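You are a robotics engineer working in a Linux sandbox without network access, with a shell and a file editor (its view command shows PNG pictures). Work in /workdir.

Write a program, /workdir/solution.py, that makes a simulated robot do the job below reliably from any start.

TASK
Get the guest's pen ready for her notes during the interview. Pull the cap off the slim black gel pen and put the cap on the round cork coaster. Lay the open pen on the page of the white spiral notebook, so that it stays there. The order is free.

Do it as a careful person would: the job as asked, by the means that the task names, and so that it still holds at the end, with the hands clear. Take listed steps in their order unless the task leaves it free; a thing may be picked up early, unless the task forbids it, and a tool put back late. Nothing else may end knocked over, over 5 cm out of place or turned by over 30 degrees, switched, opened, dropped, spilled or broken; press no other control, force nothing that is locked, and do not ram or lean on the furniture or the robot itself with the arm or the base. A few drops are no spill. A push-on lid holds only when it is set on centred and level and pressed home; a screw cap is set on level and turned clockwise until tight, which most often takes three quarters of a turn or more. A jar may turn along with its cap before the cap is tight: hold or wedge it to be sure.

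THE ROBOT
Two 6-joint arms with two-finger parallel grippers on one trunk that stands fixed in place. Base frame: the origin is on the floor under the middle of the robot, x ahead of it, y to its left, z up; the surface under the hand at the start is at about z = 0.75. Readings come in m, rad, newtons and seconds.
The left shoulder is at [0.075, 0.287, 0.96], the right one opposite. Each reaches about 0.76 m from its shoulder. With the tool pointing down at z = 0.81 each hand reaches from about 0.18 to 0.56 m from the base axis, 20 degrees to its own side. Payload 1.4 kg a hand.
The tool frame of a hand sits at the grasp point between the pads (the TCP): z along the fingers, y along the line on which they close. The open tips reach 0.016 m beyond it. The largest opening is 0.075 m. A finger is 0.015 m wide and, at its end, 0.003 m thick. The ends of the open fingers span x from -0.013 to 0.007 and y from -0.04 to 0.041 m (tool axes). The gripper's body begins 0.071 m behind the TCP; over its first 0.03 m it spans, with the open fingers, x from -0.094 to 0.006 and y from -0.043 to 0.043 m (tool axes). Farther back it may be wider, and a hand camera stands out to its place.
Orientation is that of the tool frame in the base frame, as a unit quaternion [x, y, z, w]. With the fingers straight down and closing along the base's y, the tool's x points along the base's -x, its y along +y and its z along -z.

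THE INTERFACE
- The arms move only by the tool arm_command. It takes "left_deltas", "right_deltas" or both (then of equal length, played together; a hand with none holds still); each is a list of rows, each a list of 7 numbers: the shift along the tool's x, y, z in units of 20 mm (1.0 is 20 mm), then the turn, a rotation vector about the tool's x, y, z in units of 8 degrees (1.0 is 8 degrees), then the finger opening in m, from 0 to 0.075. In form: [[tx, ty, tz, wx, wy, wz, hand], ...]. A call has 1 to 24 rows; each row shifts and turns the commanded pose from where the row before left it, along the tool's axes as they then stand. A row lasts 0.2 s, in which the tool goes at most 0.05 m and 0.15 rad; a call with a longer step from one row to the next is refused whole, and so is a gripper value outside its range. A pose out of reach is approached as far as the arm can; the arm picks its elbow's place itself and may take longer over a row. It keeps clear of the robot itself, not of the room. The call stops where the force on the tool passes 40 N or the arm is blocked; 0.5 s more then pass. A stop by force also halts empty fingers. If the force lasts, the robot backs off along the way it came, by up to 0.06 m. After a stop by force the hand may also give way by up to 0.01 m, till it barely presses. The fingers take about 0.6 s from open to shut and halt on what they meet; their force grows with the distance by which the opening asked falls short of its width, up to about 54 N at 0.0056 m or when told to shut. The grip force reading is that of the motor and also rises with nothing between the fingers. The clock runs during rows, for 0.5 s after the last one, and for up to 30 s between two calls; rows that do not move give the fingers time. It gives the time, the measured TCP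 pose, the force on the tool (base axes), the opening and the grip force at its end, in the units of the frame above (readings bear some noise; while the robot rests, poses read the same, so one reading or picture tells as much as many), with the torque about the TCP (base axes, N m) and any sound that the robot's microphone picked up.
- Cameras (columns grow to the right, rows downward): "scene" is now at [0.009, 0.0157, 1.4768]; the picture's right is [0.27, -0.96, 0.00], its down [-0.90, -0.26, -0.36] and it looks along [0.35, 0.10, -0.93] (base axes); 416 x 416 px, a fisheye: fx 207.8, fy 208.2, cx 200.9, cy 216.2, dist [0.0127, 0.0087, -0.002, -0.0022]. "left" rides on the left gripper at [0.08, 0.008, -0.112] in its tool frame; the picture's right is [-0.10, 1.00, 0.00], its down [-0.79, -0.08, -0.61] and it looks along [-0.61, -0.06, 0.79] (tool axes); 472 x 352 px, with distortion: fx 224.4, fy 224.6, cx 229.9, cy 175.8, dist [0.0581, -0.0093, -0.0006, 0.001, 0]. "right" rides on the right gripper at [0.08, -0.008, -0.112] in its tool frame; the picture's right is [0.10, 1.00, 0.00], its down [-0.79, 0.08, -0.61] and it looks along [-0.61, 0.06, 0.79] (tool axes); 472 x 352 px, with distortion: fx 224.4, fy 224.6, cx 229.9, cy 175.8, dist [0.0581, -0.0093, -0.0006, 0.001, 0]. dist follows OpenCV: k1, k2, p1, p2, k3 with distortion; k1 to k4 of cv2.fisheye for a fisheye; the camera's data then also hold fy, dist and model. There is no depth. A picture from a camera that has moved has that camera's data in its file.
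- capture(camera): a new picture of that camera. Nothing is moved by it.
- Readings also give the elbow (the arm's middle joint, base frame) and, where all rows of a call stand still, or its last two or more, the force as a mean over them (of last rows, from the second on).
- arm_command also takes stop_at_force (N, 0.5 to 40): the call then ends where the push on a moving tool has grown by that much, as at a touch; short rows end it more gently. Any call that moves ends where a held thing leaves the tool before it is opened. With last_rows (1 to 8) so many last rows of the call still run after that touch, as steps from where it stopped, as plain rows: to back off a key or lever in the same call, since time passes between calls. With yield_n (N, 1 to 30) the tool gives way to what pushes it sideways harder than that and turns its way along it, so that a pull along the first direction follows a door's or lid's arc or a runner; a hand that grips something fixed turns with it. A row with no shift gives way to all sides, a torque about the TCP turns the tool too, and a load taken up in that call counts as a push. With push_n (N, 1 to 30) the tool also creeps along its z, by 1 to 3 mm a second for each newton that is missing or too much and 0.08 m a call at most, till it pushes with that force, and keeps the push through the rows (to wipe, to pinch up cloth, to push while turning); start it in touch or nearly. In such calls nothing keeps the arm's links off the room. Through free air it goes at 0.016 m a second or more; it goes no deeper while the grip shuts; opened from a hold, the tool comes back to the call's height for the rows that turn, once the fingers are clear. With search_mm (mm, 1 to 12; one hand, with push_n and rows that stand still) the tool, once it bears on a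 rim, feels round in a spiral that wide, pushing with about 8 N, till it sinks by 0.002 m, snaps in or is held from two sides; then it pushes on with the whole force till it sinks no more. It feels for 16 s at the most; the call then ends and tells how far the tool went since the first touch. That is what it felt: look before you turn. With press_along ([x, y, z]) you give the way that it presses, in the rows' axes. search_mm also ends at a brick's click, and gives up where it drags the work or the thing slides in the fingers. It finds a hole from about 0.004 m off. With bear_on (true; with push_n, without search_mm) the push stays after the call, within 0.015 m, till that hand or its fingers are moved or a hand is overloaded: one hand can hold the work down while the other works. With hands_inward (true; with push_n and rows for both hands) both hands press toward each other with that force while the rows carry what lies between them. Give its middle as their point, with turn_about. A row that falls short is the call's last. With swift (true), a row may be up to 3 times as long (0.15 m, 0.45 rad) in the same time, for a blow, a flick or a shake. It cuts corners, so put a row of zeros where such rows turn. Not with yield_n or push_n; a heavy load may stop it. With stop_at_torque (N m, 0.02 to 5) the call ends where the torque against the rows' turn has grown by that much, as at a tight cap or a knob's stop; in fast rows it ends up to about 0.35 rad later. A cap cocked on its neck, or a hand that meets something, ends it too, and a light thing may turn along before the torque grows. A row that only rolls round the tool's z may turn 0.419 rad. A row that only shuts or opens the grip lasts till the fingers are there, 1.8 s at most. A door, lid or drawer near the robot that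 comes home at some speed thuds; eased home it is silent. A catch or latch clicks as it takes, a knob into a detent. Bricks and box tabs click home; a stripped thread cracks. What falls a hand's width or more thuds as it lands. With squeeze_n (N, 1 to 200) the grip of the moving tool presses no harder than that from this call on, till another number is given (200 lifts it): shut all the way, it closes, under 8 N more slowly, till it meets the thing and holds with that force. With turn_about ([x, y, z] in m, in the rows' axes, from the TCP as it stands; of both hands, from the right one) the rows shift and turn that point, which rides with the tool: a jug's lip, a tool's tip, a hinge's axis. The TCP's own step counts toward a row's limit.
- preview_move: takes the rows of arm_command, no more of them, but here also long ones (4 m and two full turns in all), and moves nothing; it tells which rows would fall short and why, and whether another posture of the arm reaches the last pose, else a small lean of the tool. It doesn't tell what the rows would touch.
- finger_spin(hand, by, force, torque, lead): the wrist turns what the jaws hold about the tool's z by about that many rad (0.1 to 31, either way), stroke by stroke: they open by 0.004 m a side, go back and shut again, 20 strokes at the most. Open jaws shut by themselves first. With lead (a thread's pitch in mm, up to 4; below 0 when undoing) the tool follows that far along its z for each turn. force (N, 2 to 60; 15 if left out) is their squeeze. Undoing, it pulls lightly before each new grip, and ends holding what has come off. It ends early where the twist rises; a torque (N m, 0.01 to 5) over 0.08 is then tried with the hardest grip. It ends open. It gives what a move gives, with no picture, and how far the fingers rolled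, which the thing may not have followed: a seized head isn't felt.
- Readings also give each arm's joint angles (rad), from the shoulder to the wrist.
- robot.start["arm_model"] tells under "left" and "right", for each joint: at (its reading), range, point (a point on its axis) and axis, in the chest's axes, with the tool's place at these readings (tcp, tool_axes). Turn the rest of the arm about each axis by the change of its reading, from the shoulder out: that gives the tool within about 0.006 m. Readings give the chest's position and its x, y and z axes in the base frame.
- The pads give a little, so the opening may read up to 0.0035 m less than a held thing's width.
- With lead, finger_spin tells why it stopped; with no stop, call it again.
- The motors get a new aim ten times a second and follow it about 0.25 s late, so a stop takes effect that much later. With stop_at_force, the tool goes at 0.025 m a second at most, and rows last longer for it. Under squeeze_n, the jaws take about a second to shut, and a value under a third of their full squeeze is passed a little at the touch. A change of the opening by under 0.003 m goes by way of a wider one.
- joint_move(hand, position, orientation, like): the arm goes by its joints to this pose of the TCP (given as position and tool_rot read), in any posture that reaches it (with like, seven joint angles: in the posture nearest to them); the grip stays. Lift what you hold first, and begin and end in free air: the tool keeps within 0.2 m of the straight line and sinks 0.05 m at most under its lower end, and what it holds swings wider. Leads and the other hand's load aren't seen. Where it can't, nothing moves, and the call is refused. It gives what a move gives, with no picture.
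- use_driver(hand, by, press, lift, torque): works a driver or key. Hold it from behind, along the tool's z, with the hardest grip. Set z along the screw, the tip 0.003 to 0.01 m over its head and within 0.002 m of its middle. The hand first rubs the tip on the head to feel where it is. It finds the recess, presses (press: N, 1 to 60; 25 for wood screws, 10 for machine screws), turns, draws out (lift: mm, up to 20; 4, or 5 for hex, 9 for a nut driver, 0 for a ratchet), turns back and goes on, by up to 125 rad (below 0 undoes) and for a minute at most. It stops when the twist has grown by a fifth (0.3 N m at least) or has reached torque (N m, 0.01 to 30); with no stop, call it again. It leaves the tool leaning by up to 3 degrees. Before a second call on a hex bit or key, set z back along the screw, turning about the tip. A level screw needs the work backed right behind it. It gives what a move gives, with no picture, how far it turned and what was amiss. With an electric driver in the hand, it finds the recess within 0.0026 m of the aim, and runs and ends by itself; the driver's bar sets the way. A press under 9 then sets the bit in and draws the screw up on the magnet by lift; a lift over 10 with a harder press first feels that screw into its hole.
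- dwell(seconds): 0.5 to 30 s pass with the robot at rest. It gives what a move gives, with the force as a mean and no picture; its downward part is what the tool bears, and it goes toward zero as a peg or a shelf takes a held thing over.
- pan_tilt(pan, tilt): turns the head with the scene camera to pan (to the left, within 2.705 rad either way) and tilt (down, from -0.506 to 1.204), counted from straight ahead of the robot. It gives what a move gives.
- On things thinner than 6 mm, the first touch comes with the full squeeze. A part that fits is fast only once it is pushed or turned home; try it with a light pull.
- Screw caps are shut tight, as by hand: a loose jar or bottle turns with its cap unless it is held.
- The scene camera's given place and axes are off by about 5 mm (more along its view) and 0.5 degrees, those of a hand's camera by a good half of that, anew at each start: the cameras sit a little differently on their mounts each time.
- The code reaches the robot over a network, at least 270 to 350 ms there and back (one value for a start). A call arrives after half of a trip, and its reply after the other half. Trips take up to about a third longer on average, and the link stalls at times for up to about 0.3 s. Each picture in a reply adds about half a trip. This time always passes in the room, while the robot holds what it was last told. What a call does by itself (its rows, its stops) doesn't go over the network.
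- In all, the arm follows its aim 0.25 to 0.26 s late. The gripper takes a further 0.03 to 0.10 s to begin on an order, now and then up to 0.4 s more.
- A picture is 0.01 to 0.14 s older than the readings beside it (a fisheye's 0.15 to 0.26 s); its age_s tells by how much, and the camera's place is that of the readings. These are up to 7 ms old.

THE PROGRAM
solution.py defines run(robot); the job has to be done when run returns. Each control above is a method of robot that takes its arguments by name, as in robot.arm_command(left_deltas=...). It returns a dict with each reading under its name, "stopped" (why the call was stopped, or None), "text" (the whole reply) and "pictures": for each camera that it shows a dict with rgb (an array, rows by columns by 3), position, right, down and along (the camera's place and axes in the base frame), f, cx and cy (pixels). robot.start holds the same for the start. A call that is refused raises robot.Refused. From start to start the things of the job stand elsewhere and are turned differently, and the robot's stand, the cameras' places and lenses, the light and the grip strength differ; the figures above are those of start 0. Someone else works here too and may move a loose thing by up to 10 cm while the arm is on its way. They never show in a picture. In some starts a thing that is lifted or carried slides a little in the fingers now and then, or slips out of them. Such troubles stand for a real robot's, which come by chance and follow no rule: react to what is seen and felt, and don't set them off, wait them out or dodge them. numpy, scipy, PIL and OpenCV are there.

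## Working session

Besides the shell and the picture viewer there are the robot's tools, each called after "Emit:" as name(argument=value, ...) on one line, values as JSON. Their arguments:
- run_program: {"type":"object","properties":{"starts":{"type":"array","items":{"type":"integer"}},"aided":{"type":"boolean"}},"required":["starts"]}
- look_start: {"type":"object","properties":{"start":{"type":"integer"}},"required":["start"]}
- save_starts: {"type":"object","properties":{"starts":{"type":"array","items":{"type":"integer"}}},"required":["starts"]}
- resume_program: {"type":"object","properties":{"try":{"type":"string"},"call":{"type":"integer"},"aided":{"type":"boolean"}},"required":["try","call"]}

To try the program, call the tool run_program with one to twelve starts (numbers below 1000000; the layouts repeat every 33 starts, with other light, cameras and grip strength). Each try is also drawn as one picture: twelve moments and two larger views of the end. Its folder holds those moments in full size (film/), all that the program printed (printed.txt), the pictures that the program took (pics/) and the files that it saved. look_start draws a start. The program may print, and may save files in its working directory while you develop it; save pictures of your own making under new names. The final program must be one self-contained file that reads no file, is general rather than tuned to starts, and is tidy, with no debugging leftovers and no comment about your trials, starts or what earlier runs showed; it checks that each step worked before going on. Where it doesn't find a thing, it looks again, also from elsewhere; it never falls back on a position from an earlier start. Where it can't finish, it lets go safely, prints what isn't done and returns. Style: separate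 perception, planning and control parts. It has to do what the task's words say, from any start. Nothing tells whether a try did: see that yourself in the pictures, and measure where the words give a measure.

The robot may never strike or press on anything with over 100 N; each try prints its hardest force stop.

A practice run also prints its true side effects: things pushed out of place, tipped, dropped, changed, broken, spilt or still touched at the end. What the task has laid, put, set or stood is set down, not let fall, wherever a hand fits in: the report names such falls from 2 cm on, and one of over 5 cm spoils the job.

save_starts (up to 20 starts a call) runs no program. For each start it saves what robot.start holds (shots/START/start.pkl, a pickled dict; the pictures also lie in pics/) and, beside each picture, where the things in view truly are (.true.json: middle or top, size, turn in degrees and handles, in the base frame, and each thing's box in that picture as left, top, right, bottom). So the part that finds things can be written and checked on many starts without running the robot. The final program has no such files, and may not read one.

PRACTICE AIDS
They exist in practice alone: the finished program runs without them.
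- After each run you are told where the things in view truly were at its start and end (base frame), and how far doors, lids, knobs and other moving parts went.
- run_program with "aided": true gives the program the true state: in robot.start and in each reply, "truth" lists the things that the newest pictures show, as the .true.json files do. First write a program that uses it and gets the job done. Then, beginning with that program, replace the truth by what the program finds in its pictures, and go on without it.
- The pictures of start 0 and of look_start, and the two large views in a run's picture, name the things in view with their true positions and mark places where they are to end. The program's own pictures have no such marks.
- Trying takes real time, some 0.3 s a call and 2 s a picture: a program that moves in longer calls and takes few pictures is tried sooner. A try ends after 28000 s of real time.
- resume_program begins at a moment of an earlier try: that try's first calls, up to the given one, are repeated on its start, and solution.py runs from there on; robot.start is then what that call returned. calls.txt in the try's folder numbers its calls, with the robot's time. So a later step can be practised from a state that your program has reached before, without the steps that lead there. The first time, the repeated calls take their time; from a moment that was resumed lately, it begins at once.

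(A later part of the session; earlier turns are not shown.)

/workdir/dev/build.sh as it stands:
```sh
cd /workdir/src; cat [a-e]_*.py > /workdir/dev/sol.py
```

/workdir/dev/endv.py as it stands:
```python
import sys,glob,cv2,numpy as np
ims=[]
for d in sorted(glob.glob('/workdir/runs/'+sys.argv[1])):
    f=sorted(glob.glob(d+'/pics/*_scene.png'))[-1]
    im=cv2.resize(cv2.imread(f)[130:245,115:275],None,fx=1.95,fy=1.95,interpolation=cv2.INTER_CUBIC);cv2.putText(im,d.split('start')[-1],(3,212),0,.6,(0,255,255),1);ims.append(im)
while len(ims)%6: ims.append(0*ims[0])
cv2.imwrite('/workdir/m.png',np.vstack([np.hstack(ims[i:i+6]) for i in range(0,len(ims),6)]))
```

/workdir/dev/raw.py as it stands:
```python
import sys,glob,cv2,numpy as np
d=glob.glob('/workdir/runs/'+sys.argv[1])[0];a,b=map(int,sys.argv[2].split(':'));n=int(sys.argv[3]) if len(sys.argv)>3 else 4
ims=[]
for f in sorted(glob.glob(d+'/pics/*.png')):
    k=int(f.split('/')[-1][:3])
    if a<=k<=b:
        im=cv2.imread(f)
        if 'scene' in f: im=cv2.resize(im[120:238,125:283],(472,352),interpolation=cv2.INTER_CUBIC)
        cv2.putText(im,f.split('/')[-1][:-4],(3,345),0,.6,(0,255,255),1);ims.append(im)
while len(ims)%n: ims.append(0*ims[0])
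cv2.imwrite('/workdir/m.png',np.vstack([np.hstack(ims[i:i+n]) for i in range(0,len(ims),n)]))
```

View /workdir/m.png

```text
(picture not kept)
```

```bash
cd /workdir; cat src/b_tab.py src/c_plan.py
```

```text
def table_view(picture, middle, half, step):
    """The picture laid flat on a level square: points, colours without cast, and what is in view."""
    points = grid_points(middle, way_of(0), way_of(90), half, half, step)
    logs = np.log(picture.rgb + 8.0)
    usable = (picture.rgb.min(axis=2) > 20) & (picture.rgb.max(axis=2) < 250)
    cast = np.median((logs - logs.mean(axis=2, keepdims=True))[usable], axis=0) if usable.any() else 0
    colours, seen = picture.sample(cv2.GaussianBlur(logs - cast, (0, 0), 0.6), points)
    return points, colours, seen


def best_overlap(matches, seen, inside, surround, handicap=0.0):
    """Where an outline covers the most matching cells and the fewest others: (share, cell)."""
    good, bad = (matches & seen).astype(np.float32), (~matches & seen).astype(np.float32)
    inside, surround = inside.astype(np.float32), surround.astype(np.float32)
    score = (cv2.filter2D(good, -1, inside - surround, borderType=cv2.BORDER_CONSTANT)
             - cv2.filter2D(bad, -1, inside, borderType=cv2.BORDER_CONSTANT)) / inside.sum() - handicap
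    cell = np.unravel_index(cv2.GaussianBlur(score, (0, 0), 2).argmax(), score.shape)
    return score[cell], cell


def cork_cells(colours):
    red, green, blue = np.moveaxis(cv2.blur(colours, (3, 3)), -1, 0)
    warmth = red - blue
    return (warmth > 0.25) & (red - green > 0.15 * warmth) & (red - green < 0.7 * warmth)


def find_coaster(picture, near, reach, least_share):
    """The cork-coloured disc within reach of a point, or None if less than a share of it shows."""
    step = 0.002
    points, colours, seen = table_view(picture, at_height(near, COASTER_Z), reach + COASTER_RADIUS, step)
    margin = Disc(np.zeros(3), COASTER_RADIUS).margin(grid_points(0, way_of(0), way_of(90), 0.07, 0.07, step))
    share, cell = best_overlap(cork_cells(colours), seen, margin > 0, (margin < 0) & (margin > -0.02))
    return Disc(points[cell], COASTER_RADIUS) if share > least_share else None


def find_page(picture, near, reach, least_share, headings=range(-90, 90, 3)):
    """The white rectangle of the page within reach of a point, or None if less than a share of it shows."""
    step = 0.004
    points, colours, seen = table_view(picture, at_height(near, PAGE_Z), reach + PAGE_HALF[0], step)
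    if not seen.any():
        return None
    whiteness = np.exp(colours.min(axis=2))
    dark, bright = np.percentile(whiteness[seen], (30, 98))
    white = whiteness > dark + 0.65 * (bright - dark)
    offsets = grid_points(0, way_of(0), way_of(90), 0.21, 0.21, step)
    # Glare beside a partly hidden page must not draw it away from where it is expected.
    handicap = 0.16 * np.linalg.norm((points - near)[..., :2], axis=2) / reach
    fits = []
    for heading in headings:
        margin = Page(np.zeros(3), heading).margin(offsets)
        fits.append((*best_overlap(white, seen, margin > 0, (margin < 0) & (margin > -0.025), handicap), heading))
    share, cell, heading = max(fits)
    return Page(points[cell], heading) if share > least_share else None


def bears_something(picture, place):
    """Whether something dark lies on the coaster or the page, well inside its rim."""
    points, colours, seen = table_view(picture, place.middle, 0.18, 0.002)
    tone = cv2.blur(colours[..., 0], (3, 3))[seen & (place.margin(points) > 0.014)]
    return tone.size > 0 and tone.min() < np.median(tone) - 0.35


# ======================================================================================
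# Planning
# ======================================================================================

class Arm:
    """The kinematics of one arm, for many postures at once."""

    ELBOW = 2
    # How far plans keep from the joint stops (rad); the wrist needs room for corrections by eye.
    LEEWAY = np.array([0.08, 0.08, 0.08, 0.08, 0.08, 0.3])

    def __init__(self, start, side):
        model = start['arm_model'][side]
        chest, axes = np.array(start['chest position']), np.array(start['chest axes'])
        self.used = [i for i, axis in enumerate(model['axis']) if any(axis)]
        self.rest = np.array(model['at'])[self.used]
        self.limits = np.array(model['range'])[self.used].T
        self.pivots = np.array(model['point'])[self.used] @ axes + chest
        self.spins = unit(np.array(model['axis'])[self.used] @ axes)
        self.tool = Pose(np.array(model['tcp']) @ axes + chest, (np.array(model['tool_axes']) @ axes).T)
        self.foot = at_height(self.pivots[0], 0.0)
        self.inward = -np.sign(self.foot[1])

    def forward(self, joints):
        """Tool places, tool axes, joint pivots and joint axes for rows of joint angles."""
        turn, shift = np.tile(np.eye(3), (len(joints), 1, 1)), np.zeros(3)
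        pivots, spins = [], []
        for pivot, spin, angles in zip(self.pivots, self.spins, (joints - self.rest).T):
            pivots.append(turn @ pivot + shift)
            spins.append(turn @ spin)
            turn = turn @ Rotation.from_rotvec(np.outer(angles, spin)).as_matrix()
            shift = pivots[-1] - turn @ pivot
        return turn @ self.tool.place + shift, turn @ self.tool.axes, np.stack(pivots, 1), np.stack(spins, 1)

    def inverse(self, places, axes, start):
        """Joint angles for tool poses, by damped least squares from a start, and which are met."""
        joints = np.tile(start, (len(places), 1))
        for _ in range(25):
            now_places, now_axes, pivots, spins = self.forward(joints)
            turns = Rotation.from_matrix(axes @ now_axes.transpose(0, 2, 1)).as_rotvec()
            error = np.hstack([places - now_places, 0.2 * turns])
            met = np.linalg.norm(error, axis=1) < 1e-4
            if met.all():
                break
            rates = np.concatenate([np.cross(spins, now_places[:, None] - pivots), 0.2 * spins], axis=2)
            step = (rates @ np.linalg.solve(rates.transpose(0, 2, 1) @ rates + 1e-4 * np.eye(6), error[..., None]))
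            step = step[..., 0] / np.maximum(1, np.abs(step).max(axis=1) / 0.4)
            joints = np.clip(joints + step, *self.limits)
        return joints, met

    def reaches(self, places, axes, bend=0.68):
        """Which poses the arm takes clear of its joint stops and with the elbow bent enough to be steady."""
        joints, met = self.inverse(np.asarray(places), np.asarray(axes), self.rest)
        free = np.minimum(joints - self.limits[0], self.limits[1] - joints)
        return met & (free > self.LEEWAY).all(axis=1) & (joints[:, self.ELBOW] > bend)

    def bodies(self, joints, gap):
        """Convex sets of points that cover the arm and its hand."""
        place, axes, pivots, _ = (value[0] for value in self.forward(joints[None]))
        bones = np.vstack([pivots[1:], place - 0.1 * axes[:, 2]])
        ball = 0.048 * unit(np.delete(corners(*[(-1, 0, 1)] * 3), 13, axis=0))
        links = [point + ball for a, b in zip(bones, bones[1:]) for point in np.linspace(a, b, 8)]
        return links + [place + part @ axes.T for part in hand_parts(gap)]


def hand_axes(way, pitch, roll=0.0):
    """Tool axes with the jaws astride a direction; pitch points the fingers along it, roll leans them about it."""
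    top = square_to(way, UP)
    lean = Rotation.from_euler('XY', [roll, -pitch], degrees=True).as_matrix()
    return np.column_stack([way, np.cross(top, way), top]) @ lean @ np.diag([-1.0, 1.0, -1.0])


def body_clearance(axes):
    """How far the rail and the camera stay above the grip point, if the hand is tilted more than it reads."""
    body = np.vstack(hand_parts(0.0)[2:]) - GRIP_POINT
    return (body @ axes[2] - 0.13 * np.linalg.norm(body, axis=1)).min()


def pose_with(point, axes, in_tool=GRIP_POINT):
    """The tool pose that has a point at given tool coordinates."""
    return Pose(point - axes @ in_tool, axes)


def between(start, end, shares):
    """Places and axes at these shares of the straight way from one pose to another."""
    turn = Rotation.from_matrix(start.axes.T @ end.axes).as_rotvec()
    return (start.place + np.outer(shares, end.place - start.place),
            start.axes @ Rotation.from_rotvec(np.outer(shares, turn)).as_matrix())


def stretch(start, end):
    """How far one pose is from another, with a turn counted as the arc of a forearm."""
    return max(np.linalg.norm(end.place - start.place),
               0.3 * Rotation.from_matrix(start.axes.T @ end.axes).magnitude())


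def plan_legs(arm, joints, start, target):
    """Poses, one call apart, on the straight way to a target. A wide turn goes the way round that the wrist can."""
    if stretch(start, target) < 0.5:
        return [target]
    shares = np.array([1, 2]) / 3
    places, axes = between(start, target, shares)
    goal, met = arm.inverse(target.place[None], target.axes[None], arm.rest)
    if met[0]:
        _, axes, _, _ = arm.forward(joints + np.outer(shares, goal[0] - joints))
    return [*map(Pose, places, axes), target]


def first_reachable(arm, poses, headroom=0.0):
    """The index of the first pose that the arm reaches, also by the headroom higher up, or None."""
    for begin in range(0, len(poses), 150):
        places, axes = (np.array(column) for column in zip(*poses[begin:begin + 150]))
        good = arm.reaches(places, axes)
        if headroom and good.any():
            good &= arm.reaches(places + headroom * UP, axes)
        if good.any():
            return begin + int(good.argmax())
    return None


def plan_high(arm, bearing, radius):
    """A pose above everything on the table, at a bearing from straight ahead towards the other arm."""
    way = way_of(arm.inward * bearing)
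    poses = [Pose(arm.foot + radius * way + 1.03 * UP, hand_axes(way, pitch)) for pitch in range(4, 40, 2)]
    return poses[first_reachable(arm, poses) or 0]


def plan_view(arm, point, way, distance):
    """A pose from which the hand's camera looks along a rod that lies round a point, or None."""
    outward = heading_of(point - arm.foot)
    turn = (heading_of(way) - outward + 180) % 360 - 180
    turn -= 180 * np.sign(turn) * (abs(turn) > 100)
    options = sorted((pitch + 0.4 * abs(turn) * share + 0.7 * roll + 600 * back, pitch, roll, share, back)
                     for pitch in range(8, 38, 4) for roll in (0, 10, 20)
                     for share in (0, 0.5, 1) for back in (0, 0.03, 0.06, 0.1))
    poses = []
    for _, pitch, roll, share, back in options:
        facing = way_of(outward + turn * (1 - share))
        axes = hand_axes(facing, pitch, -np.sign(turn) * roll)
        poses.append(pose_with(point - back * facing, axes, np.array([-0.003, 0.0, distance])))
    index = first_reachable(arm, poses)
    return None if index is None else poses[index]


def plan_pick(arm, rod, station, either_way):
    """How to lean the hand to take a lying rod at a station, as (turn, pitch, roll), or None."""
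    outward = square_to(UP, rod.at(station) - arm.foot)
    options = sorted((abs(pitch - 16) + 2 * max(0, pitch - 25) + roll ** 2 / 10 + abs(skew)
                      - 15 * way_of(heading_of(rod.way) + flip) @ outward, (flip + skew, pitch, roll))
                     for flip in ((0, 180) if either_way else (0,)) for skew in (0, 12, -12)
                     for pitch in range(-11, 38, 3) for roll in (0, 7, -7, 14, -14, 20, -20)
                     if body_clearance(hand_axes(way_of(0), pitch, roll)) > 0.004)
    for spare in (0.018, 0.0):
        poses = [pick_pose(rod, station, lean).shifted(spare * outward) for _, lean in options]
        index = first_reachable(arm, poses, 0.03)
        if index is not None:
            return options[index][1]
    return None


def pick_pose(rod, station, lean):
    turn, pitch, roll = lean
    return pose_with(rod.at(station), hand_axes(way_of(heading_of(rod.way) + turn), pitch, roll))


def plan_nudge(page, shape, rod, station):
    """A line along the notebook's edge from a free spot past the rod's end, or None if the station is clear of it."""
    rod = rod.laid(station, TABLE_Z)
    if not -0.04 < page.margin(rod.at(station)) < 0.02:
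        return None
    outward = min((way_of(page.heading + turn) for turn in (0, 90, 180, 270)),
                  key=lambda way: page.margin(rod.at(middle_of(shape)) + 0.01 * way))
    along = square_to(outward, rod.way)
    spots = rod.at(ends_of(shape)) + np.outer((-0.025, 0.025), along) + 0.016 * outward
    return Rod(max(spots, key=page.margin), along)


def plan_lay(arm, load, shape, place):
    """The pose that lays a held rod, given in tool axes, well inside a place: (cost, pose) or None.

    The hand stays upright, and the rod level and handy for both arms, as far as the reach allows.
    """
    spots = grid_points(place.middle, way_of(0), way_of(90), 0.13, 0.13, 0.01).reshape(-1, 3)
    spots = spots[place.margin(spots) > 0.018]
    fingers = np.vstack(hand_parts(0.015)[:2])
    middle = load.at(middle_of(shape))
    outward = heading_of(place.middle - arm.foot)
    off_centre = np.linalg.norm(spots - place.middle, axis=1) / place.margin(place.middle)
    clearance, lean = (-0.008, 45) if shape == CAP else (0.002, 24)
    options = []
    for facing, pitch, roll in itertools.product([WORK_HEADING, *(outward + np.arange(-80, 81, 20))],
                                                 range(-12, 49, 4), np.linspace(-lean, lean, 7)):
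        axes = hand_axes(way_of(facing), pitch, roll)
        ends = (load.at(ends_of(shape)) - middle) @ axes.T
        rise = max(ROD_RADIUS - ends[:, 2].min(), -((fingers - middle) @ axes[2]).min())
        if rise > 0.021 or body_clearance(axes) < clearance:
            continue
        margin = place.margin(spots[:, None] + ends).min(axis=1)
        places = spots + rise * UP - axes @ middle
        aligned = (axes @ load.way) @ way_of(WORK_HEADING)
        turn = np.arccos(np.clip(aligned if shape == CAPPED_PEN else abs(aligned), -1, 1))
        costs = (2 * off_centre + 3 * np.exp(-margin / 0.015) + 80 * rise + 2 * abs(load.way @ axes[2])
                 + 0.6 * turn + (roll / 30) ** 2)
        wrists = np.linalg.norm((places - 0.24 * axes[:, 2] - arm.foot)[:, :2], axis=1)
        keep = (margin > 0.004) & (wrists < 0.54)
        options += [(cost, Pose(point, axes)) for cost, point in zip(costs[keep], places[keep])]
    options.sort(key=lambda option: option[0])
    index = first_reachable(arm, [pose for _, pose in options], 0.03)
    return None if index is None else options[index]


def barrel_pose(pen, pitch):
    """The left hand's pose round the rubber grip of a pen that the right hand holds up."""
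    return pose_with(pen.at(PEN_GRIP), hand_axes(pen.way, pitch, -45))


def barrel_view(pen, distance):
    """The left hand's pose for a nearly square look at a pen that the right hand holds up."""
    return pose_with(pen.at(0.06), hand_axes(pen.way, 10, -45), np.array([0.03 - 0.35 * distance, 0.0, distance]))


def plan_barrel_pitch(left, page):
    """The angle between the left hand and the pen that later lets it lay the pen level on the page."""
    pen = Rod(np.zeros(3), way_of(0))
    options = [(np.inf, 28)]
    for pitch in (20, 24, 28, 32):
        load = barrel_pose(pen, pitch).to_tool(pen)
        plan = plan_lay(left, load, OPEN_PEN, page)
        if plan:
            options.append((plan[0] + pitch / 30, pitch))
    return min(options)[1]


def plan_meeting(left, right, load, lay, barrel_pitch):
    """The right hand's pose that holds the pen up for the left, over where it lay if it can, or None."""
    pitch = np.degrees(np.arcsin(load.way[2]))
    options = sorted((np.hypot(dx, dy) + abs(heading - heading_of(lay.way)) / 600, dx, dy, heading)
                     for dx in np.arange(-0.2, 0.11, 0.02) for dy in np.arange(-0.1, 0.21, 0.02)
                     for heading in (-30, -20, -10, 0))
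    for _, dx, dy, heading in options:
        way = way_of(heading)
        cap = at_height(lay.at(PEN_GRIP) + (dx, dy, 0), CARRY_Z) + (CAP_GRIP - PEN_GRIP) * way
        hold = pose_with(cap, hand_axes(way, pitch, 45), load.at(CAP_GRIP))
        pen = hold.to_base(load)
        if (left.reaches(*zip(barrel_pose(pen, barrel_pitch), barrel_view(pen, 0.055)), bend=0.85).all()
                and right.reaches(*zip(hold, hold.shifted(0.05 * way)), bend=0.8).all()):
            return hold
    return None
```

```bash
cd /workdir; sh dev/build.sh; cp dev/sol.py solution.py; cmp solution.py dev/sol_v9.py; awk 'length>120{print FILENAME":"NR}' solution.py; python -m pyflakes solution.py 2>&1 | head; python - <<'E'
import ast,re
s=open('solution.py').read();t=ast.parse(s)
names=[n.name for n in ast.walk(t) if isinstance(n,(ast.FunctionDef,ast.ClassDef))]+[x.id for n in t.body if isinstance(n,ast.Assign) for x in n.targets]
print([n for n in names if len(re.findall(r'\b'+n+r'\b',s))<2])
E
grep -nE "open\(|truth|pickle|import os|import sys|sleep" solution.py; ls runs | sed 's/.*start//' | sort -n | uniq | tr '\n' ' '
```

```text
python3.13: No module named pyflakes
[]
0 1 2 3 4 5 6 7 8 9 10 11 12 13 14 15 16 17 18 19 20 21 22 23 24 25 26 27 28 29 30 31 32 33 34 35 36 37 38 39 54 62 87 95 100 101 102 103 104 105 106 107 108 109 110 111 112 113 114 115 116 117 118 119 120 121 122 123 124 125 126 127 128 129 130 131 132 153 157 158 165 166 167 168 169 170 171 172 173 174 186 194 500 501 502 503 504 505 506 507 508 516 524 601 602 603 604 605 606 615 623 33001 66002 99003 132004 165005 198006 231007 264008 297009 330010 363011 396012 429013 462014 495015 528016 561017 594018 627019 660020 693021 726022 759023 792029 
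```

Emit:
run_program(starts=[1001,1002,1003,1004,1005,1006,1007,1008,1009,1010,1011,1019])

```text
start 1001: the program ran to its end; ended at 194 s after 86 calls; force stops 0; side effects: none; picture: runs/037_start1001/film.png
truly, at the start (base frame, m): gel pen middle [0.47, -0.189, 0.755], turned -120.0 degrees; coaster middle [0.391, -0.341, 0.753], turned 158.0 degrees; spiral notebook middle [0.601, -0.023, 0.761], turned 45.0 degrees; lid middle [0.24, -0.48, 0.96], turned 20.0 degrees; water bottle middle [0.24, -0.48, 0.856], turned 20.0 degrees; pen cap middle [0.532, -0.226, 0.756], turned -120.0 degrees; tall glass middle [0.31, -0.58, 0.825], turned 0.0 degrees
truly, at the end (base frame, m): gel pen middle [0.6, -0.032, 0.768], turned -118.0 degrees; coaster middle [0.392, -0.341, 0.753], turned 158.0 degrees; spiral notebook middle [0.601, -0.023, 0.761], turned 45.0 degrees; lid middle [0.24, -0.48, 0.96], turned 20.0 degrees; water bottle middle [0.24, -0.48, 0.856], turned 20.0 degrees; tall glass middle [0.31, -0.58, 0.825], turned 0.0 degrees; pen cap middle [0.39, -0.336, 0.762], turned -117.0 degrees; mug middle [0.32, -0.74, 0.797], turned -160.0 degrees; dial middle [0.47, -0.67, 0.798], turned to 0.0 degrees (shut 0.0, open 355.0); kitchen timer middle [0.47, -0.67, 0.767], turned 10.0 degrees; sponge middle [0.55, -0.54, 0.766]; highlighter cap middle [0.634, -0.554, 0.759], turned 98.0 degrees; marker pen cap middle [0.643, -0.485, 0.759], turned 85.0 degrees
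truly, parts that move: dial turns from 0 (shut) to 355 (open) degrees: 0 at the start, 0 to 0 on the way, 0 at the end; guest boom forearm turns from 0 (shut) to 45 (open) degrees: -0 at the start, -0 to -0 on the way, -0 at the end; guest boom arm turns from 0 (shut) to 45 (open) degrees: -0 at the start, -0 to -0 on the way, -0 at the end; guest shock mount turns from 0 (shut) to 20 (open) degrees: -0 at the start, -0 to -0 on the way, -0 at the end; guest microphone clamp slides from -2 (shut) to 3 (open) mm: -0 at the start, -0 to -0 on the way, -0 at the end; guest pop screen turns from 0 (shut) to 150 (open) degrees: -0 at the start, -0 to -0 on the way, -0 at the end
Done.

start 1002: the program ran to its end; ended at 185 s after 84 calls; force stops 0; side effects: none; picture: runs/037_start1002/film.png
truly, at the start (base frame, m): gel pen middle [0.52, -0.139, 0.755], turned -120.0 degrees; coaster middle [0.551, -0.317, 0.753], turned 173.0 degrees; spiral notebook middle [0.651, 0.027, 0.761], turned 45.0 degrees; lid middle [0.29, -0.43, 0.96], turned 20.0 degrees; water bottle middle [0.29, -0.43, 0.856], turned 20.0 degrees; pen cap middle [0.582, -0.176, 0.756], turned -120.0 degrees; tall glass middle [0.36, -0.53, 0.825], turned 0.0 degrees
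truly, at the end (base frame, m): gel pen middle [0.62, 0.037, 0.768], turned -122.0 degrees; coaster middle [0.552, -0.317, 0.753], turned 173.0 degrees; spiral notebook middle [0.651, 0.027, 0.761], turned 45.0 degrees; lid middle [0.29, -0.43, 0.96], turned 20.0 degrees; water bottle middle [0.29, -0.43, 0.856], turned 20.0 degrees; tall glass middle [0.36, -0.53, 0.825], turned 0.0 degrees; mug middle [0.37, -0.69, 0.797], turned -160.0 degrees; dial middle [0.52, -0.62, 0.798], turned to 0.0 degrees (shut 0.0, open 355.0); kitchen timer middle [0.52, -0.62, 0.767], turned 10.0 degrees; sponge middle [0.6, -0.49, 0.766]; pen cap middle [0.558, -0.312, 0.761], turned -126.0 degrees
truly, parts that move: dial turns from 0 (shut) to 355 (open) degrees: 0 at the start, 0 to 0 on the way, 0 at the end; guest boom forearm turns from 0 (shut) to 45 (open) degrees: -0 at the start, -0 to -0 on the way, -0 at the end; guest boom arm turns from 0 (shut) to 45 (open) degrees: -0 at the start, -0 to -0 on the way, -0 at the end; guest shock mount turns from 0 (shut) to 20 (open) degrees: -0 at the start, -0 to -0 on the way, -0 at the end; guest microphone clamp slides from -2 (shut) to 3 (open) mm: -0 at the start, -0 to -0 on the way, -0 at the end; guest pop screen turns from 0 (shut) to 150 (open) degrees: -0 at the start, -0 to -0 on the way, -0 at the end
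Done.

start 1003: the program ran to its end; ended at 190 s after 85 calls; force stops 0; side effects: none; picture: runs/037_start1003/film.png
truly, at the start (base frame, m): gel pen middle [0.52, -0.139, 0.755], turned -120.0 degrees; coaster middle [0.559, -0.333, 0.753], turned -121.0 degrees; spiral notebook middle [0.651, 0.027, 0.761], turned 45.0 degrees; lid middle [0.29, -0.43, 0.96], turned 20.0 degrees; water bottle middle [0.29, -0.43, 0.856], turned 20.0 degrees; pen cap middle [0.582, -0.176, 0.756], turned -120.0 degrees; tall glass middle [0.36, -0.53, 0.825], turned 0.0 degrees; sponge middle [0.6, -0.49, 0.766]
truly, at the end (base frame, m): gel pen middle [0.649, 0.026, 0.768], turned -118.0 degrees; coaster middle [0.56, -0.333, 0.753], turned -121.0 degrees; spiral notebook middle [0.651, 0.026, 0.761], turned 45.0 degrees; lid middle [0.29, -0.43, 0.96], turned 20.0 degrees; water bottle middle [0.29, -0.43, 0.856], turned 20.0 degrees; tall glass middle [0.36, -0.53, 0.825], turned 0.0 degrees; mug middle [0.37, -0.69, 0.797], turned -160.0 degrees; dial middle [0.52, -0.62, 0.798], turned to 0.0 degrees (shut 0.0, open 355.0); kitchen timer middle [0.52, -0.62, 0.767], turned 10.0 degrees; sponge middle [0.6, -0.49, 0.766]; pen cap middle [0.569, -0.323, 0.762], turned -116.0 degrees
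truly, parts that move: dial turns from 0 (shut) to 355 (open) degrees: 0 at the start, 0 to 0 on the way, 0 at the end; guest boom forearm turns from 0 (shut) to 45 (open) degrees: -0 at the start, -0 to -0 on the way, -0 at the end; guest boom arm turns from 0 (shut) to 45 (open) degrees: -0 at the start, -0 to -0 on the way, -0 at the end; guest shock mount turns from 0 (shut) to 20 (open) degrees: -0 at the start, -0 to -0 on the way, -0 at the end; guest microphone clamp slides from -2 (shut) to 3 (open) mm: -0 at the start, -0 to -0 on the way, -0 at the end; guest pop screen turns from 0 (shut) to 150 (open) degrees: -0 at the start, -0 to -0 on the way, -0 at the end
Done.

start 1004: the program ran to its end; ended at 194 s after 86 calls; force stops 0; side effects: none; picture: runs/037_start1004/film.png
truly, at the start (base frame, m): gel pen middle [0.52, -0.189, 0.755], turned -120.0 degrees; coaster middle [0.685, -0.308, 0.753], turned -135.0 degrees; spiral notebook middle [0.651, -0.023, 0.761], turned 45.0 degrees; water bottle middle [0.29, -0.48, 0.856], turned 20.0 degrees; pen cap middle [0.582, -0.226, 0.756], turned -120.0 degrees; tall glass middle [0.36, -0.58, 0.825], turned 0.0 degrees
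truly, at the end (base frame, m): gel pen middle [0.62, -0.017, 0.768], turned -117.0 degrees; coaster middle [0.685, -0.311, 0.753], turned -135.0 degrees; spiral notebook middle [0.651, -0.023, 0.761], turned 45.0 degrees; lid middle [0.29, -0.48, 0.96], turned 20.0 degrees; water bottle middle [0.29, -0.48, 0.856], turned 20.0 degrees; tall glass middle [0.36, -0.58, 0.825], turned 0.0 degrees; mug middle [0.37, -0.74, 0.797], turned -160.0 degrees; dial middle [0.52, -0.67, 0.798], turned to 0.0 degrees (shut 0.0, open 355.0); kitchen timer middle [0.52, -0.67, 0.767], turned 10.0 degrees; sponge middle [0.6, -0.54, 0.766]
truly, parts that move: dial turns from 0 (shut) to 355 (open) degrees: 0 at the start, 0 to 0 on the way, 0 at the end; guest boom forearm turns from 0 (shut) to 45 (open) degrees: -0 at the start, -0 to -0 on the way, -0 at the end; guest boom arm turns from 0 (shut) to 45 (open) degrees: -0 at the start, -0 to -0 on the way, -0 at the end; guest shock mount turns from 0 (shut) to 20 (open) degrees: -0 at the start, -0 to -0 on the way, -0 at the end; guest microphone clamp slides from -2 (shut) to 3 (open) mm: -0 at the start, -0 to -0 on the way, -0 at the end; guest boom swivel turns from 0 (shut) to 40 (open) degrees: -0 at the start, -0 to -0 on the way, -0 at the end; guest pop screen turns from 0 (shut) to 150 (open) degrees: -0 at the start, -0 to -0 on the way, -0 at the end
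Done.

start 1005: the program ran to its end; ended at 187 s after 84 calls; force stops 0; side effects: none; picture: runs/037_start1005/film.png
truly, at the start (base frame, m): gel pen middle [0.47, -0.189, 0.755], turned -120.0 degrees; coaster middle [0.466, -0.394, 0.753], turned 1.0 degrees; spiral notebook middle [0.601, -0.023, 0.761], turned 45.0 degrees; water bottle middle [0.24, -0.48, 0.856], turned 20.0 degrees; pen cap middle [0.532, -0.226, 0.756], turned -120.0 degrees; tall glass middle [0.31, -0.58, 0.825], turned 0.0 degrees; guest pop screen middle [0.716, 0.231, 1.06], turned to -0.0 degrees (shut 0.0, open 150.0); sponge middle [0.55, -0.54, 0.766]
truly, at the end (base frame, m): gel pen middle [0.591, -0.03, 0.768], turned -124.0 degrees; coaster middle [0.463, -0.398, 0.753], turned 1.0 degrees; spiral notebook middle [0.601, -0.023, 0.761], turned 45.0 degrees; lid middle [0.24, -0.48, 0.96], turned 20.0 degrees; water bottle middle [0.24, -0.48, 0.856], turned 20.0 degrees; tall glass middle [0.31, -0.58, 0.825], turned 0.0 degrees; pen cap middle [0.472, -0.39, 0.762], turned -116.0 degrees; dial middle [0.47, -0.67, 0.798], turned to 0.0 degrees (shut 0.0, open 355.0); mug middle [0.32, -0.74, 0.797], turned -160.0 degrees; kitchen timer middle [0.47, -0.67, 0.767], turned 10.0 degrees; sponge middle [0.55, -0.54, 0.766]; highlighter cap middle [0.634, -0.554, 0.759], turned 98.0 degrees; marker pen cap middle [0.643, -0.485, 0.759], turned 85.0 degrees
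truly, parts that move: guest pop screen turns from 0 (shut) to 150 (open) degrees: -0 at the start, -0 to -0 on the way, -0 at the end; dial turns from 0 (shut) to 355 (open) degrees: 0 at the start, 0 to 0 on the way, 0 at the end; guest boom forearm turns from 0 (shut) to 45 (open) degrees: -0 at the start, -0 to -0 on the way, -0 at the end; guest boom arm turns from 0 (shut) to 45 (open) degrees: -0 at the start, -0 to -0 on the way, -0 at the end; guest shock mount turns from 0 (shut) to 20 (open) degrees: -0 at the start, -0 to -0 on the way, -0 at the end
Done.

start 1006: the program ran to its end; ended at 189 s after 87 calls; force stops 0; side effects: none; picture: runs/037_start1006/film.png
truly, at the start (base frame, m): gel pen middle [0.52, -0.189, 0.755], turned -120.0 degrees; coaster middle [0.604, -0.383, 0.753], turned 75.0 degrees; spiral notebook middle [0.651, -0.023, 0.761], turned 45.0 degrees; lid middle [0.29, -0.48, 0.96], turned 20.0 degrees; water bottle middle [0.29, -0.48, 0.856], turned 20.0 degrees; tall glass middle [0.36, -0.58, 0.825], turned 0.0 degrees; mug middle [0.37, -0.74, 0.797], turned -160.0 degrees; dial middle [0.52, -0.67, 0.798], turned to 0.0 degrees (shut 0.0, open 355.0); kitchen timer middle [0.52, -0.67, 0.767], turned 10.0 degrees; pen cap middle [0.582, -0.226, 0.756], turned -120.0 degrees; sponge middle [0.6, -0.54, 0.766]
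truly, at the end (base frame, m): gel pen middle [0.615, -0.024, 0.768], turned 69.0 degrees; coaster middle [0.603, -0.385, 0.753], turned 75.0 degrees; spiral notebook middle [0.651, -0.023, 0.761], turned 45.0 degrees; lid middle [0.29, -0.48, 0.96], turned 20.0 degrees; water bottle middle [0.29, -0.48, 0.856], turned 20.0 degrees; tall glass middle [0.36, -0.58, 0.825], turned 0.0 degrees; mug middle [0.37, -0.74, 0.797], turned -160.0 degrees; dial middle [0.52, -0.67, 0.798], turned to 0.0 degrees (shut 0.0, open 355.0); kitchen timer middle [0.52, -0.67, 0.767], turned 10.0 degrees; sponge middle [0.6, -0.54, 0.766]; pen cap middle [0.606, -0.387, 0.761], turned -118.0 degrees
truly, parts that move: dial turns from 0 (shut) to 355 (open) degrees: 0 at the start, 0 to 0 on the way, 0 at the end; guest boom forearm turns from 0 (shut) to 45 (open) degrees: -0 at the start, -0 to -0 on the way, -0 at the end; guest boom arm turns from 0 (shut) to 45 (open) degrees: -0 at the start, -0 to -0 on the way, -0 at the end; guest shock mount turns from 0 (shut) to 20 (open) degrees: -0 at the start, -0 to -0 on the way, -0 at the end; guest microphone clamp slides from -2 (shut) to 3 (open) mm: -0 at the start, -0 to -0 on the way, -0 at the end; guest pop screen turns from 0 (shut) to 150 (open) degrees: -0 at the start, -0 to -0 on the way, -0 at the end
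Done.

start 1007: the program ran to its end; ended at 187 s after 84 calls; force stops 0; side effects: none; picture: runs/037_start1007/film.png
truly, at the start (base frame, m): gel pen middle [0.47, -0.139, 0.755], turned -120.0 degrees; coaster middle [0.621, -0.334, 0.753], turned -112.0 degrees; spiral notebook middle [0.601, 0.027, 0.761], turned 45.0 degrees; water bottle middle [0.24, -0.43, 0.856], turned 20.0 degrees; pen cap middle [0.532, -0.176, 0.756], turned -120.0 degrees; tall glass middle [0.31, -0.53, 0.825], turned 0.0 degrees; sponge middle [0.55, -0.49, 0.766]; marker pen cap middle [0.643, -0.435, 0.759], turned 85.0 degrees
truly, at the end (base frame, m): gel pen middle [0.597, 0.021, 0.768], turned 68.0 degrees; coaster middle [0.623, -0.334, 0.753], turned -112.0 degrees; spiral notebook middle [0.601, 0.027, 0.761], turned 45.0 degrees; lid middle [0.24, -0.43, 0.96], turned 20.0 degrees; water bottle middle [0.24, -0.43, 0.856], turned 20.0 degrees; tall glass middle [0.31, -0.53, 0.825], turned 0.0 degrees; mug middle [0.32, -0.69, 0.797], turned -160.0 degrees; dial middle [0.47, -0.62, 0.798], turned to 0.0 degrees (shut 0.0, open 355.0); kitchen timer middle [0.47, -0.62, 0.767], turned 10.0 degrees; sponge middle [0.55, -0.49, 0.766]; highlighter cap middle [0.634, -0.504, 0.759], turned 98.0 degrees; marker pen cap middle [0.643, -0.435, 0.759], turned 85.0 degrees
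truly, parts that move: dial turns from 0 (shut) to 355 (open) degrees: 0 at the start, 0 to 0 on the way, 0 at the end; guest boom forearm turns from 0 (shut) to 45 (open) degrees: -0 at the start, -0 to -0 on the way, -0 at the end; guest boom arm turns from 0 (shut) to 45 (open) degrees: -0 at the start, -0 to -0 on the way, -0 at the end; guest shock mount turns from 0 (shut) to 20 (open) degrees: -0 at the start, -0 to -0 on the way, -0 at the end; guest microphone clamp slides from -2 (shut) to 3 (open) mm: -0 at the start, -0 to -0 on the way, -0 at the end; guest pop screen turns from 0 (shut) to 150 (open) degrees: -0 at the start, -0 to -0 on the way, -0 at the end
Done.

start 1008: the program ran to its end; ended at 242 s after 111 calls; force stops 0; side effects: none; picture: runs/037_start1008/film.png
truly, at the start (base frame, m): gel pen middle [0.47, -0.189, 0.755], turned -120.0 degrees; coaster middle [0.392, -0.38, 0.753], turned -35.0 degrees; spiral notebook middle [0.601, -0.023, 0.761], turned 45.0 degrees; pen cap middle [0.532, -0.226, 0.756], turned -120.0 degrees; water bottle middle [0.24, -0.48, 0.856], turned 20.0 degrees; sponge middle [0.55, -0.54, 0.766]; marker pen cap middle [0.643, -0.485, 0.759], turned 85.0 degrees
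truly, at the end (base frame, m): gel pen middle [0.603, -0.026, 0.768], turned -112.0 degrees; coaster middle [0.39, -0.383, 0.753], turned -36.0 degrees; spiral notebook middle [0.601, -0.022, 0.761], turned 45.0 degrees; lid middle [0.24, -0.48, 0.96], turned 20.0 degrees; water bottle middle [0.24, -0.48, 0.856], turned 20.0 degrees; tall glass middle [0.31, -0.58, 0.825], turned 0.0 degrees; pen cap middle [0.401, -0.38, 0.762], turned 65.0 degrees; dial middle [0.47, -0.67, 0.798], turned to 0.0 degrees (shut 0.0, open 355.0); mug middle [0.32, -0.74, 0.797], turned -160.0 degrees; kitchen timer middle [0.47, -0.67, 0.767], turned 10.0 degrees; sponge middle [0.55, -0.54, 0.766]; highlighter cap middle [0.634, -0.554, 0.759], turned 98.0 degrees; marker pen cap middle [0.643, -0.485, 0.759], turned 85.0 degrees
truly, parts that move: dial turns from 0 (shut) to 355 (open) degrees: 0 at the start, 0 to 0 on the way, 0 at the end; guest boom forearm turns from 0 (shut) to 45 (open) degrees: -0 at the start, -0 to -0 on the way, -0 at the end; guest boom arm turns from 0 (shut) to 45 (open) degrees: -0 at the start, -0 to -0 on the way, -0 at the end; guest shock mount turns from 0 (shut) to 20 (open) degrees: -0 at the start, -0 to -0 on the way, -0 at the end; guest microphone clamp slides from -2 (shut) to 3 (open) mm: -0 at the start, -0 to -0 on the way, -0 at the end; guest pop screen turns from 0 (shut) to 150 (open) degrees: -0 at the start, -0 to -0 on the way, -0 at the end
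Setback: the right hand lost its hold.
Done.

start 1009: the program ran to its end; ended at 217 s after 102 calls; force stops 0; side effects: none; picture: runs/037_start1009/film.png
truly, at the start (base frame, m): gel pen middle [0.47, -0.189, 0.755], turned -120.0 degrees; coaster middle [0.536, -0.403, 0.753], turned 16.0 degrees; spiral notebook middle [0.601, -0.023, 0.761], turned 45.0 degrees; lid middle [0.24, -0.48, 0.96], turned 20.0 degrees; tall glass middle [0.31, -0.58, 0.825], turned 0.0 degrees; water bottle middle [0.24, -0.48, 0.856], turned 20.0 degrees; mug middle [0.32, -0.74, 0.797], turned -160.0 degrees; dial middle [0.47, -0.67, 0.798], turned to 0.0 degrees (shut 0.0, open 355.0); kitchen timer middle [0.47, -0.67, 0.767], turned 10.0 degrees; sponge middle [0.55, -0.54, 0.766]; pen cap middle [0.532, -0.226, 0.756], turned -120.0 degrees; highlighter cap middle [0.634, -0.554, 0.759], turned 98.0 degrees; marker pen cap middle [0.643, -0.485, 0.759], turned 85.0 degrees; guest pop screen middle [0.716, 0.231, 1.06], turned to -0.0 degrees (shut 0.0, open 150.0)
truly, at the end (base frame, m): gel pen middle [0.588, -0.024, 0.768], turned -114.0 degrees; coaster middle [0.536, -0.403, 0.753], turned 16.0 degrees; spiral notebook middle [0.601, -0.023, 0.761], turned 45.0 degrees; lid middle [0.24, -0.48, 0.96], turned 20.0 degrees; water bottle middle [0.24, -0.48, 0.856], turned 20.0 degrees; tall glass middle [0.31, -0.58, 0.825], turned 0.0 degrees; mug middle [0.32, -0.74, 0.797], turned -160.0 degrees; dial middle [0.47, -0.67, 0.798], turned to 0.0 degrees (shut 0.0, open 355.0); kitchen timer middle [0.47, -0.67, 0.767], turned 10.0 degrees; pen cap middle [0.531, -0.406, 0.763], turned -112.0 degrees; sponge middle [0.55,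 -0.54, 0.766]; highlighter cap middle [0.634, -0.554, 0.759], turned 98.0 degrees; marker pen cap middle [0.643, -0.485, 0.759], turned 85.0 degrees
truly, parts that move: dial turns from 0 (shut) to 355 (open) degrees: 0 at the start, 0 to 0 on the way, 0 at the end; guest pop screen turns from 0 (shut) to 150 (open) degrees: -0 at the start, -0 to -0 on the way, -0 at the end; guest boom forearm turns from 0 (shut) to 45 (open) degrees: -0 at the start, -0 to -0 on the way, -0 at the end; guest boom arm turns from 0 (shut) to 45 (open) degrees: -0 at the start, -0 to -0 on the way, -0 at the end; guest shock mount turns from 0 (shut) to 20 (open) degrees: -0 at the start, -0 to -0 on the way, -0 at the end; guest microphone clamp slides from -2 (shut) to 3 (open) mm: -0 at the start, -0 to -0 on the way, -0 at the end
Setback: the right hand lost its hold.
Done.

start 1010: the program ran to its end; ended at 189 s after 85 calls; force stops 0; side effects: none; picture: runs/037_start1010/film.png
truly, at the start (base frame, m): gel pen middle [0.47, -0.189, 0.755], turned -120.0 degrees; coaster middle [0.57, -0.348, 0.753], turned -172.0 degrees; spiral notebook middle [0.601, -0.023, 0.761], turned 45.0 degrees; water bottle middle [0.24, -0.48, 0.856], turned 20.0 degrees; pen cap middle [0.532, -0.226, 0.756], turned -120.0 degrees; tall glass middle [0.31, -0.58, 0.825], turned 0.0 degrees; guest pop screen middle [0.716, 0.231, 1.06], turned to -0.0 degrees (shut 0.0, open 150.0)
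truly, at the end (base frame, m): gel pen middle [0.604, -0.036, 0.768], turned -122.0 degrees; coaster middle [0.573, -0.343, 0.753], turned -172.0 degrees; spiral notebook middle [0.601, -0.022, 0.761], turned 45.0 degrees; lid middle [0.24, -0.48, 0.96], turned 20.0 degrees; water bottle middle [0.24, -0.48, 0.856], turned 20.0 degrees; tall glass middle [0.31, -0.58, 0.825], turned 0.0 degrees; dial middle [0.47, -0.67, 0.798], turned to 0.0 degrees (shut 0.0, open 355.0); mug middle [0.32, -0.74, 0.797], turned -160.0 degrees; kitchen timer middle [0.47, -0.67, 0.767], turned 10.0 degrees; sponge middle [0.55, -0.54, 0.766]; pen cap middle [0.577, -0.343, 0.761], turned -115.0 degrees; highlighter cap middle [0.634, -0.554, 0.759], turned 98.0 degrees; marker pen cap middle [0.643, -0.485, 0.759], turned 85.0 degrees
truly, parts that move: guest pop screen turns from 0 (shut) to 150 (open) degrees: -0 at the start, -0 to -0 on the way, -0 at the end; dial turns from 0 (shut) to 355 (open) degrees: 0 at the start, 0 to 0 on the way, 0 at the end; guest boom forearm turns from 0 (shut) to 45 (open) degrees: -0 at the start, -0 to -0 on the way, -0 at the end; guest boom arm turns from 0 (shut) to 45 (open) degrees: -0 at the start, -0 to -0 on the way, -0 at the end; guest shock mount turns from 0 (shut) to 20 (open) degrees: -0 at the start, -0 to -0 on the way, -0 at the end
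Done.

start 1011: the program ran to its end; ended at 197 s after 85 calls; force stops 0; side effects: none; picture: runs/037_start1011/film.png
truly, at the start (base frame, m): gel pen middle [0.57, -0.189, 0.755], turned -120.0 degrees; coaster middle [0.678, -0.39, 0.753], turned 7.0 degrees; spiral notebook middle [0.701, -0.023, 0.761], turned 45.0 degrees; water bottle middle [0.34, -0.48, 0.856], turned 20.0 degrees; pen cap middle [0.632, -0.226, 0.756], turned -120.0 degrees; tall glass middle [0.41, -0.58, 0.825], turned 0.0 degrees
truly, at the end (base frame, m): gel pen middle [0.651, -0.003, 0.768], turned -75.0 degrees; coaster middle [0.681, -0.394, 0.753], turned 7.0 degrees; spiral notebook middle [0.701, -0.022, 0.761], turned 45.0 degrees; lid middle [0.34, -0.48, 0.96], turned 20.0 degrees; water bottle middle [0.34, -0.48, 0.856], turned 20.0 degrees; tall glass middle [0.41, -0.58, 0.825], turned 0.0 degrees; mug middle [0.42, -0.74, 0.797], turned -160.0 degrees; dial middle [0.57, -0.67, 0.798], turned to 0.0 degrees (shut 0.0, open 355.0); kitchen timer middle [0.57, -0.67, 0.767], turned 10.0 degrees
truly, parts that move: dial turns from 0 (shut) to 355 (open) degrees: 0 at the start, 0 to 0 on the way, 0 at the end; guest boom forearm turns from 0 (shut) to 45 (open) degrees: -0 at the start, -0 to -0 on the way, -0 at the end; guest boom arm turns from 0 (shut) to 45 (open) degrees: -0 at the start, -0 to -0 on the way, -0 at the end; guest shock mount turns from 0 (shut) to 20 (open) degrees: -0 at the start, -0 to -0 on the way, -0 at the end; guest microphone clamp slides from -2 (shut) to 3 (open) mm: -0 at the start, -0 to -0 on the way, -0 at the end; guest pop screen turns from 0 (shut) to 150 (open) degrees: -0 at the start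, -0 to -0 on the way, -0 at the end
Done.

start 1019: the program ran to its end; ended at 247 s after 112 calls; force stops 0; side effects: none; picture: runs/037_start1019/film.png
truly, at the start (base frame, m): gel pen middle [0.57, -0.089, 0.755], turned -120.0 degrees; coaster middle [0.685, -0.212, 0.753], turned -81.0 degrees; spiral notebook middle [0.701, 0.077, 0.761], turned 45.0 degrees; lid middle [0.34, -0.38, 0.96], turned 20.0 degrees; water bottle middle [0.34, -0.38, 0.856], turned 20.0 degrees; pen cap middle [0.632, -0.126, 0.756], turned -120.0 degrees; sponge middle [0.65, -0.44, 0.766]
truly, at the end (base frame, m): gel pen middle [0.662, 0.099, 0.768], turned -108.0 degrees; coaster middle [0.693, -0.202, 0.753], turned -82.0 degrees; spiral notebook middle [0.701, 0.077, 0.761], turned 45.0 degrees; lid middle [0.34, -0.38, 0.96], turned 20.0 degrees; water bottle middle [0.34, -0.38, 0.856], turned 20.0 degrees; tall glass middle [0.41, -0.48, 0.825], turned 0.0 degrees; mug middle [0.42, -0.64, 0.797], turned -160.0 degrees; dial middle [0.57, -0.57, 0.798], turned to 0.0 degrees (shut 0.0, open 355.0); kitchen timer middle [0.57, -0.57, 0.767], turned 10.0 degrees
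truly, parts that move: dial turns from 0 (shut) to 355 (open) degrees: 0 at the start, 0 to 0 on the way, 0 at the end; guest boom arm turns from 0 (shut) to 45 (open) degrees: -0 at the start, -0 to -0 on the way, -0 at the end; guest boom forearm turns from 0 (shut) to 45 (open) degrees: -0 at the start, -0 to -0 on the way, -0 at the end; guest shock mount turns from 0 (shut) to 20 (open) degrees: -0 at the start, -0 to -0 on the way, -0 at the end; guest microphone clamp slides from -2 (shut) to 3 (open) mm: -0 at the start, -0 to -0 on the way, -0 at the end; guest pop screen turns from 0 (shut) to 150 (open) degrees: -0 at the start, -0 to -0 on the way, -0 at the end
Setback: the right hand lost its hold.
Done.
```

```bash
cd /workdir; python dev/endv.py '037*'; cp m.png end037.png; for s in 1008 1009 1019; do python dev/raw.py 037_start$s 25:100 6; python -c "
import cv2;i=cv2.imread('/workdir/m.png');cv2.imwrite('/workdir/slip$s.png',cv2.resize(i,None,fx=.6,fy=.6,interpolation=cv2.INTER_AREA))"; done
```

```text
(no output)
```

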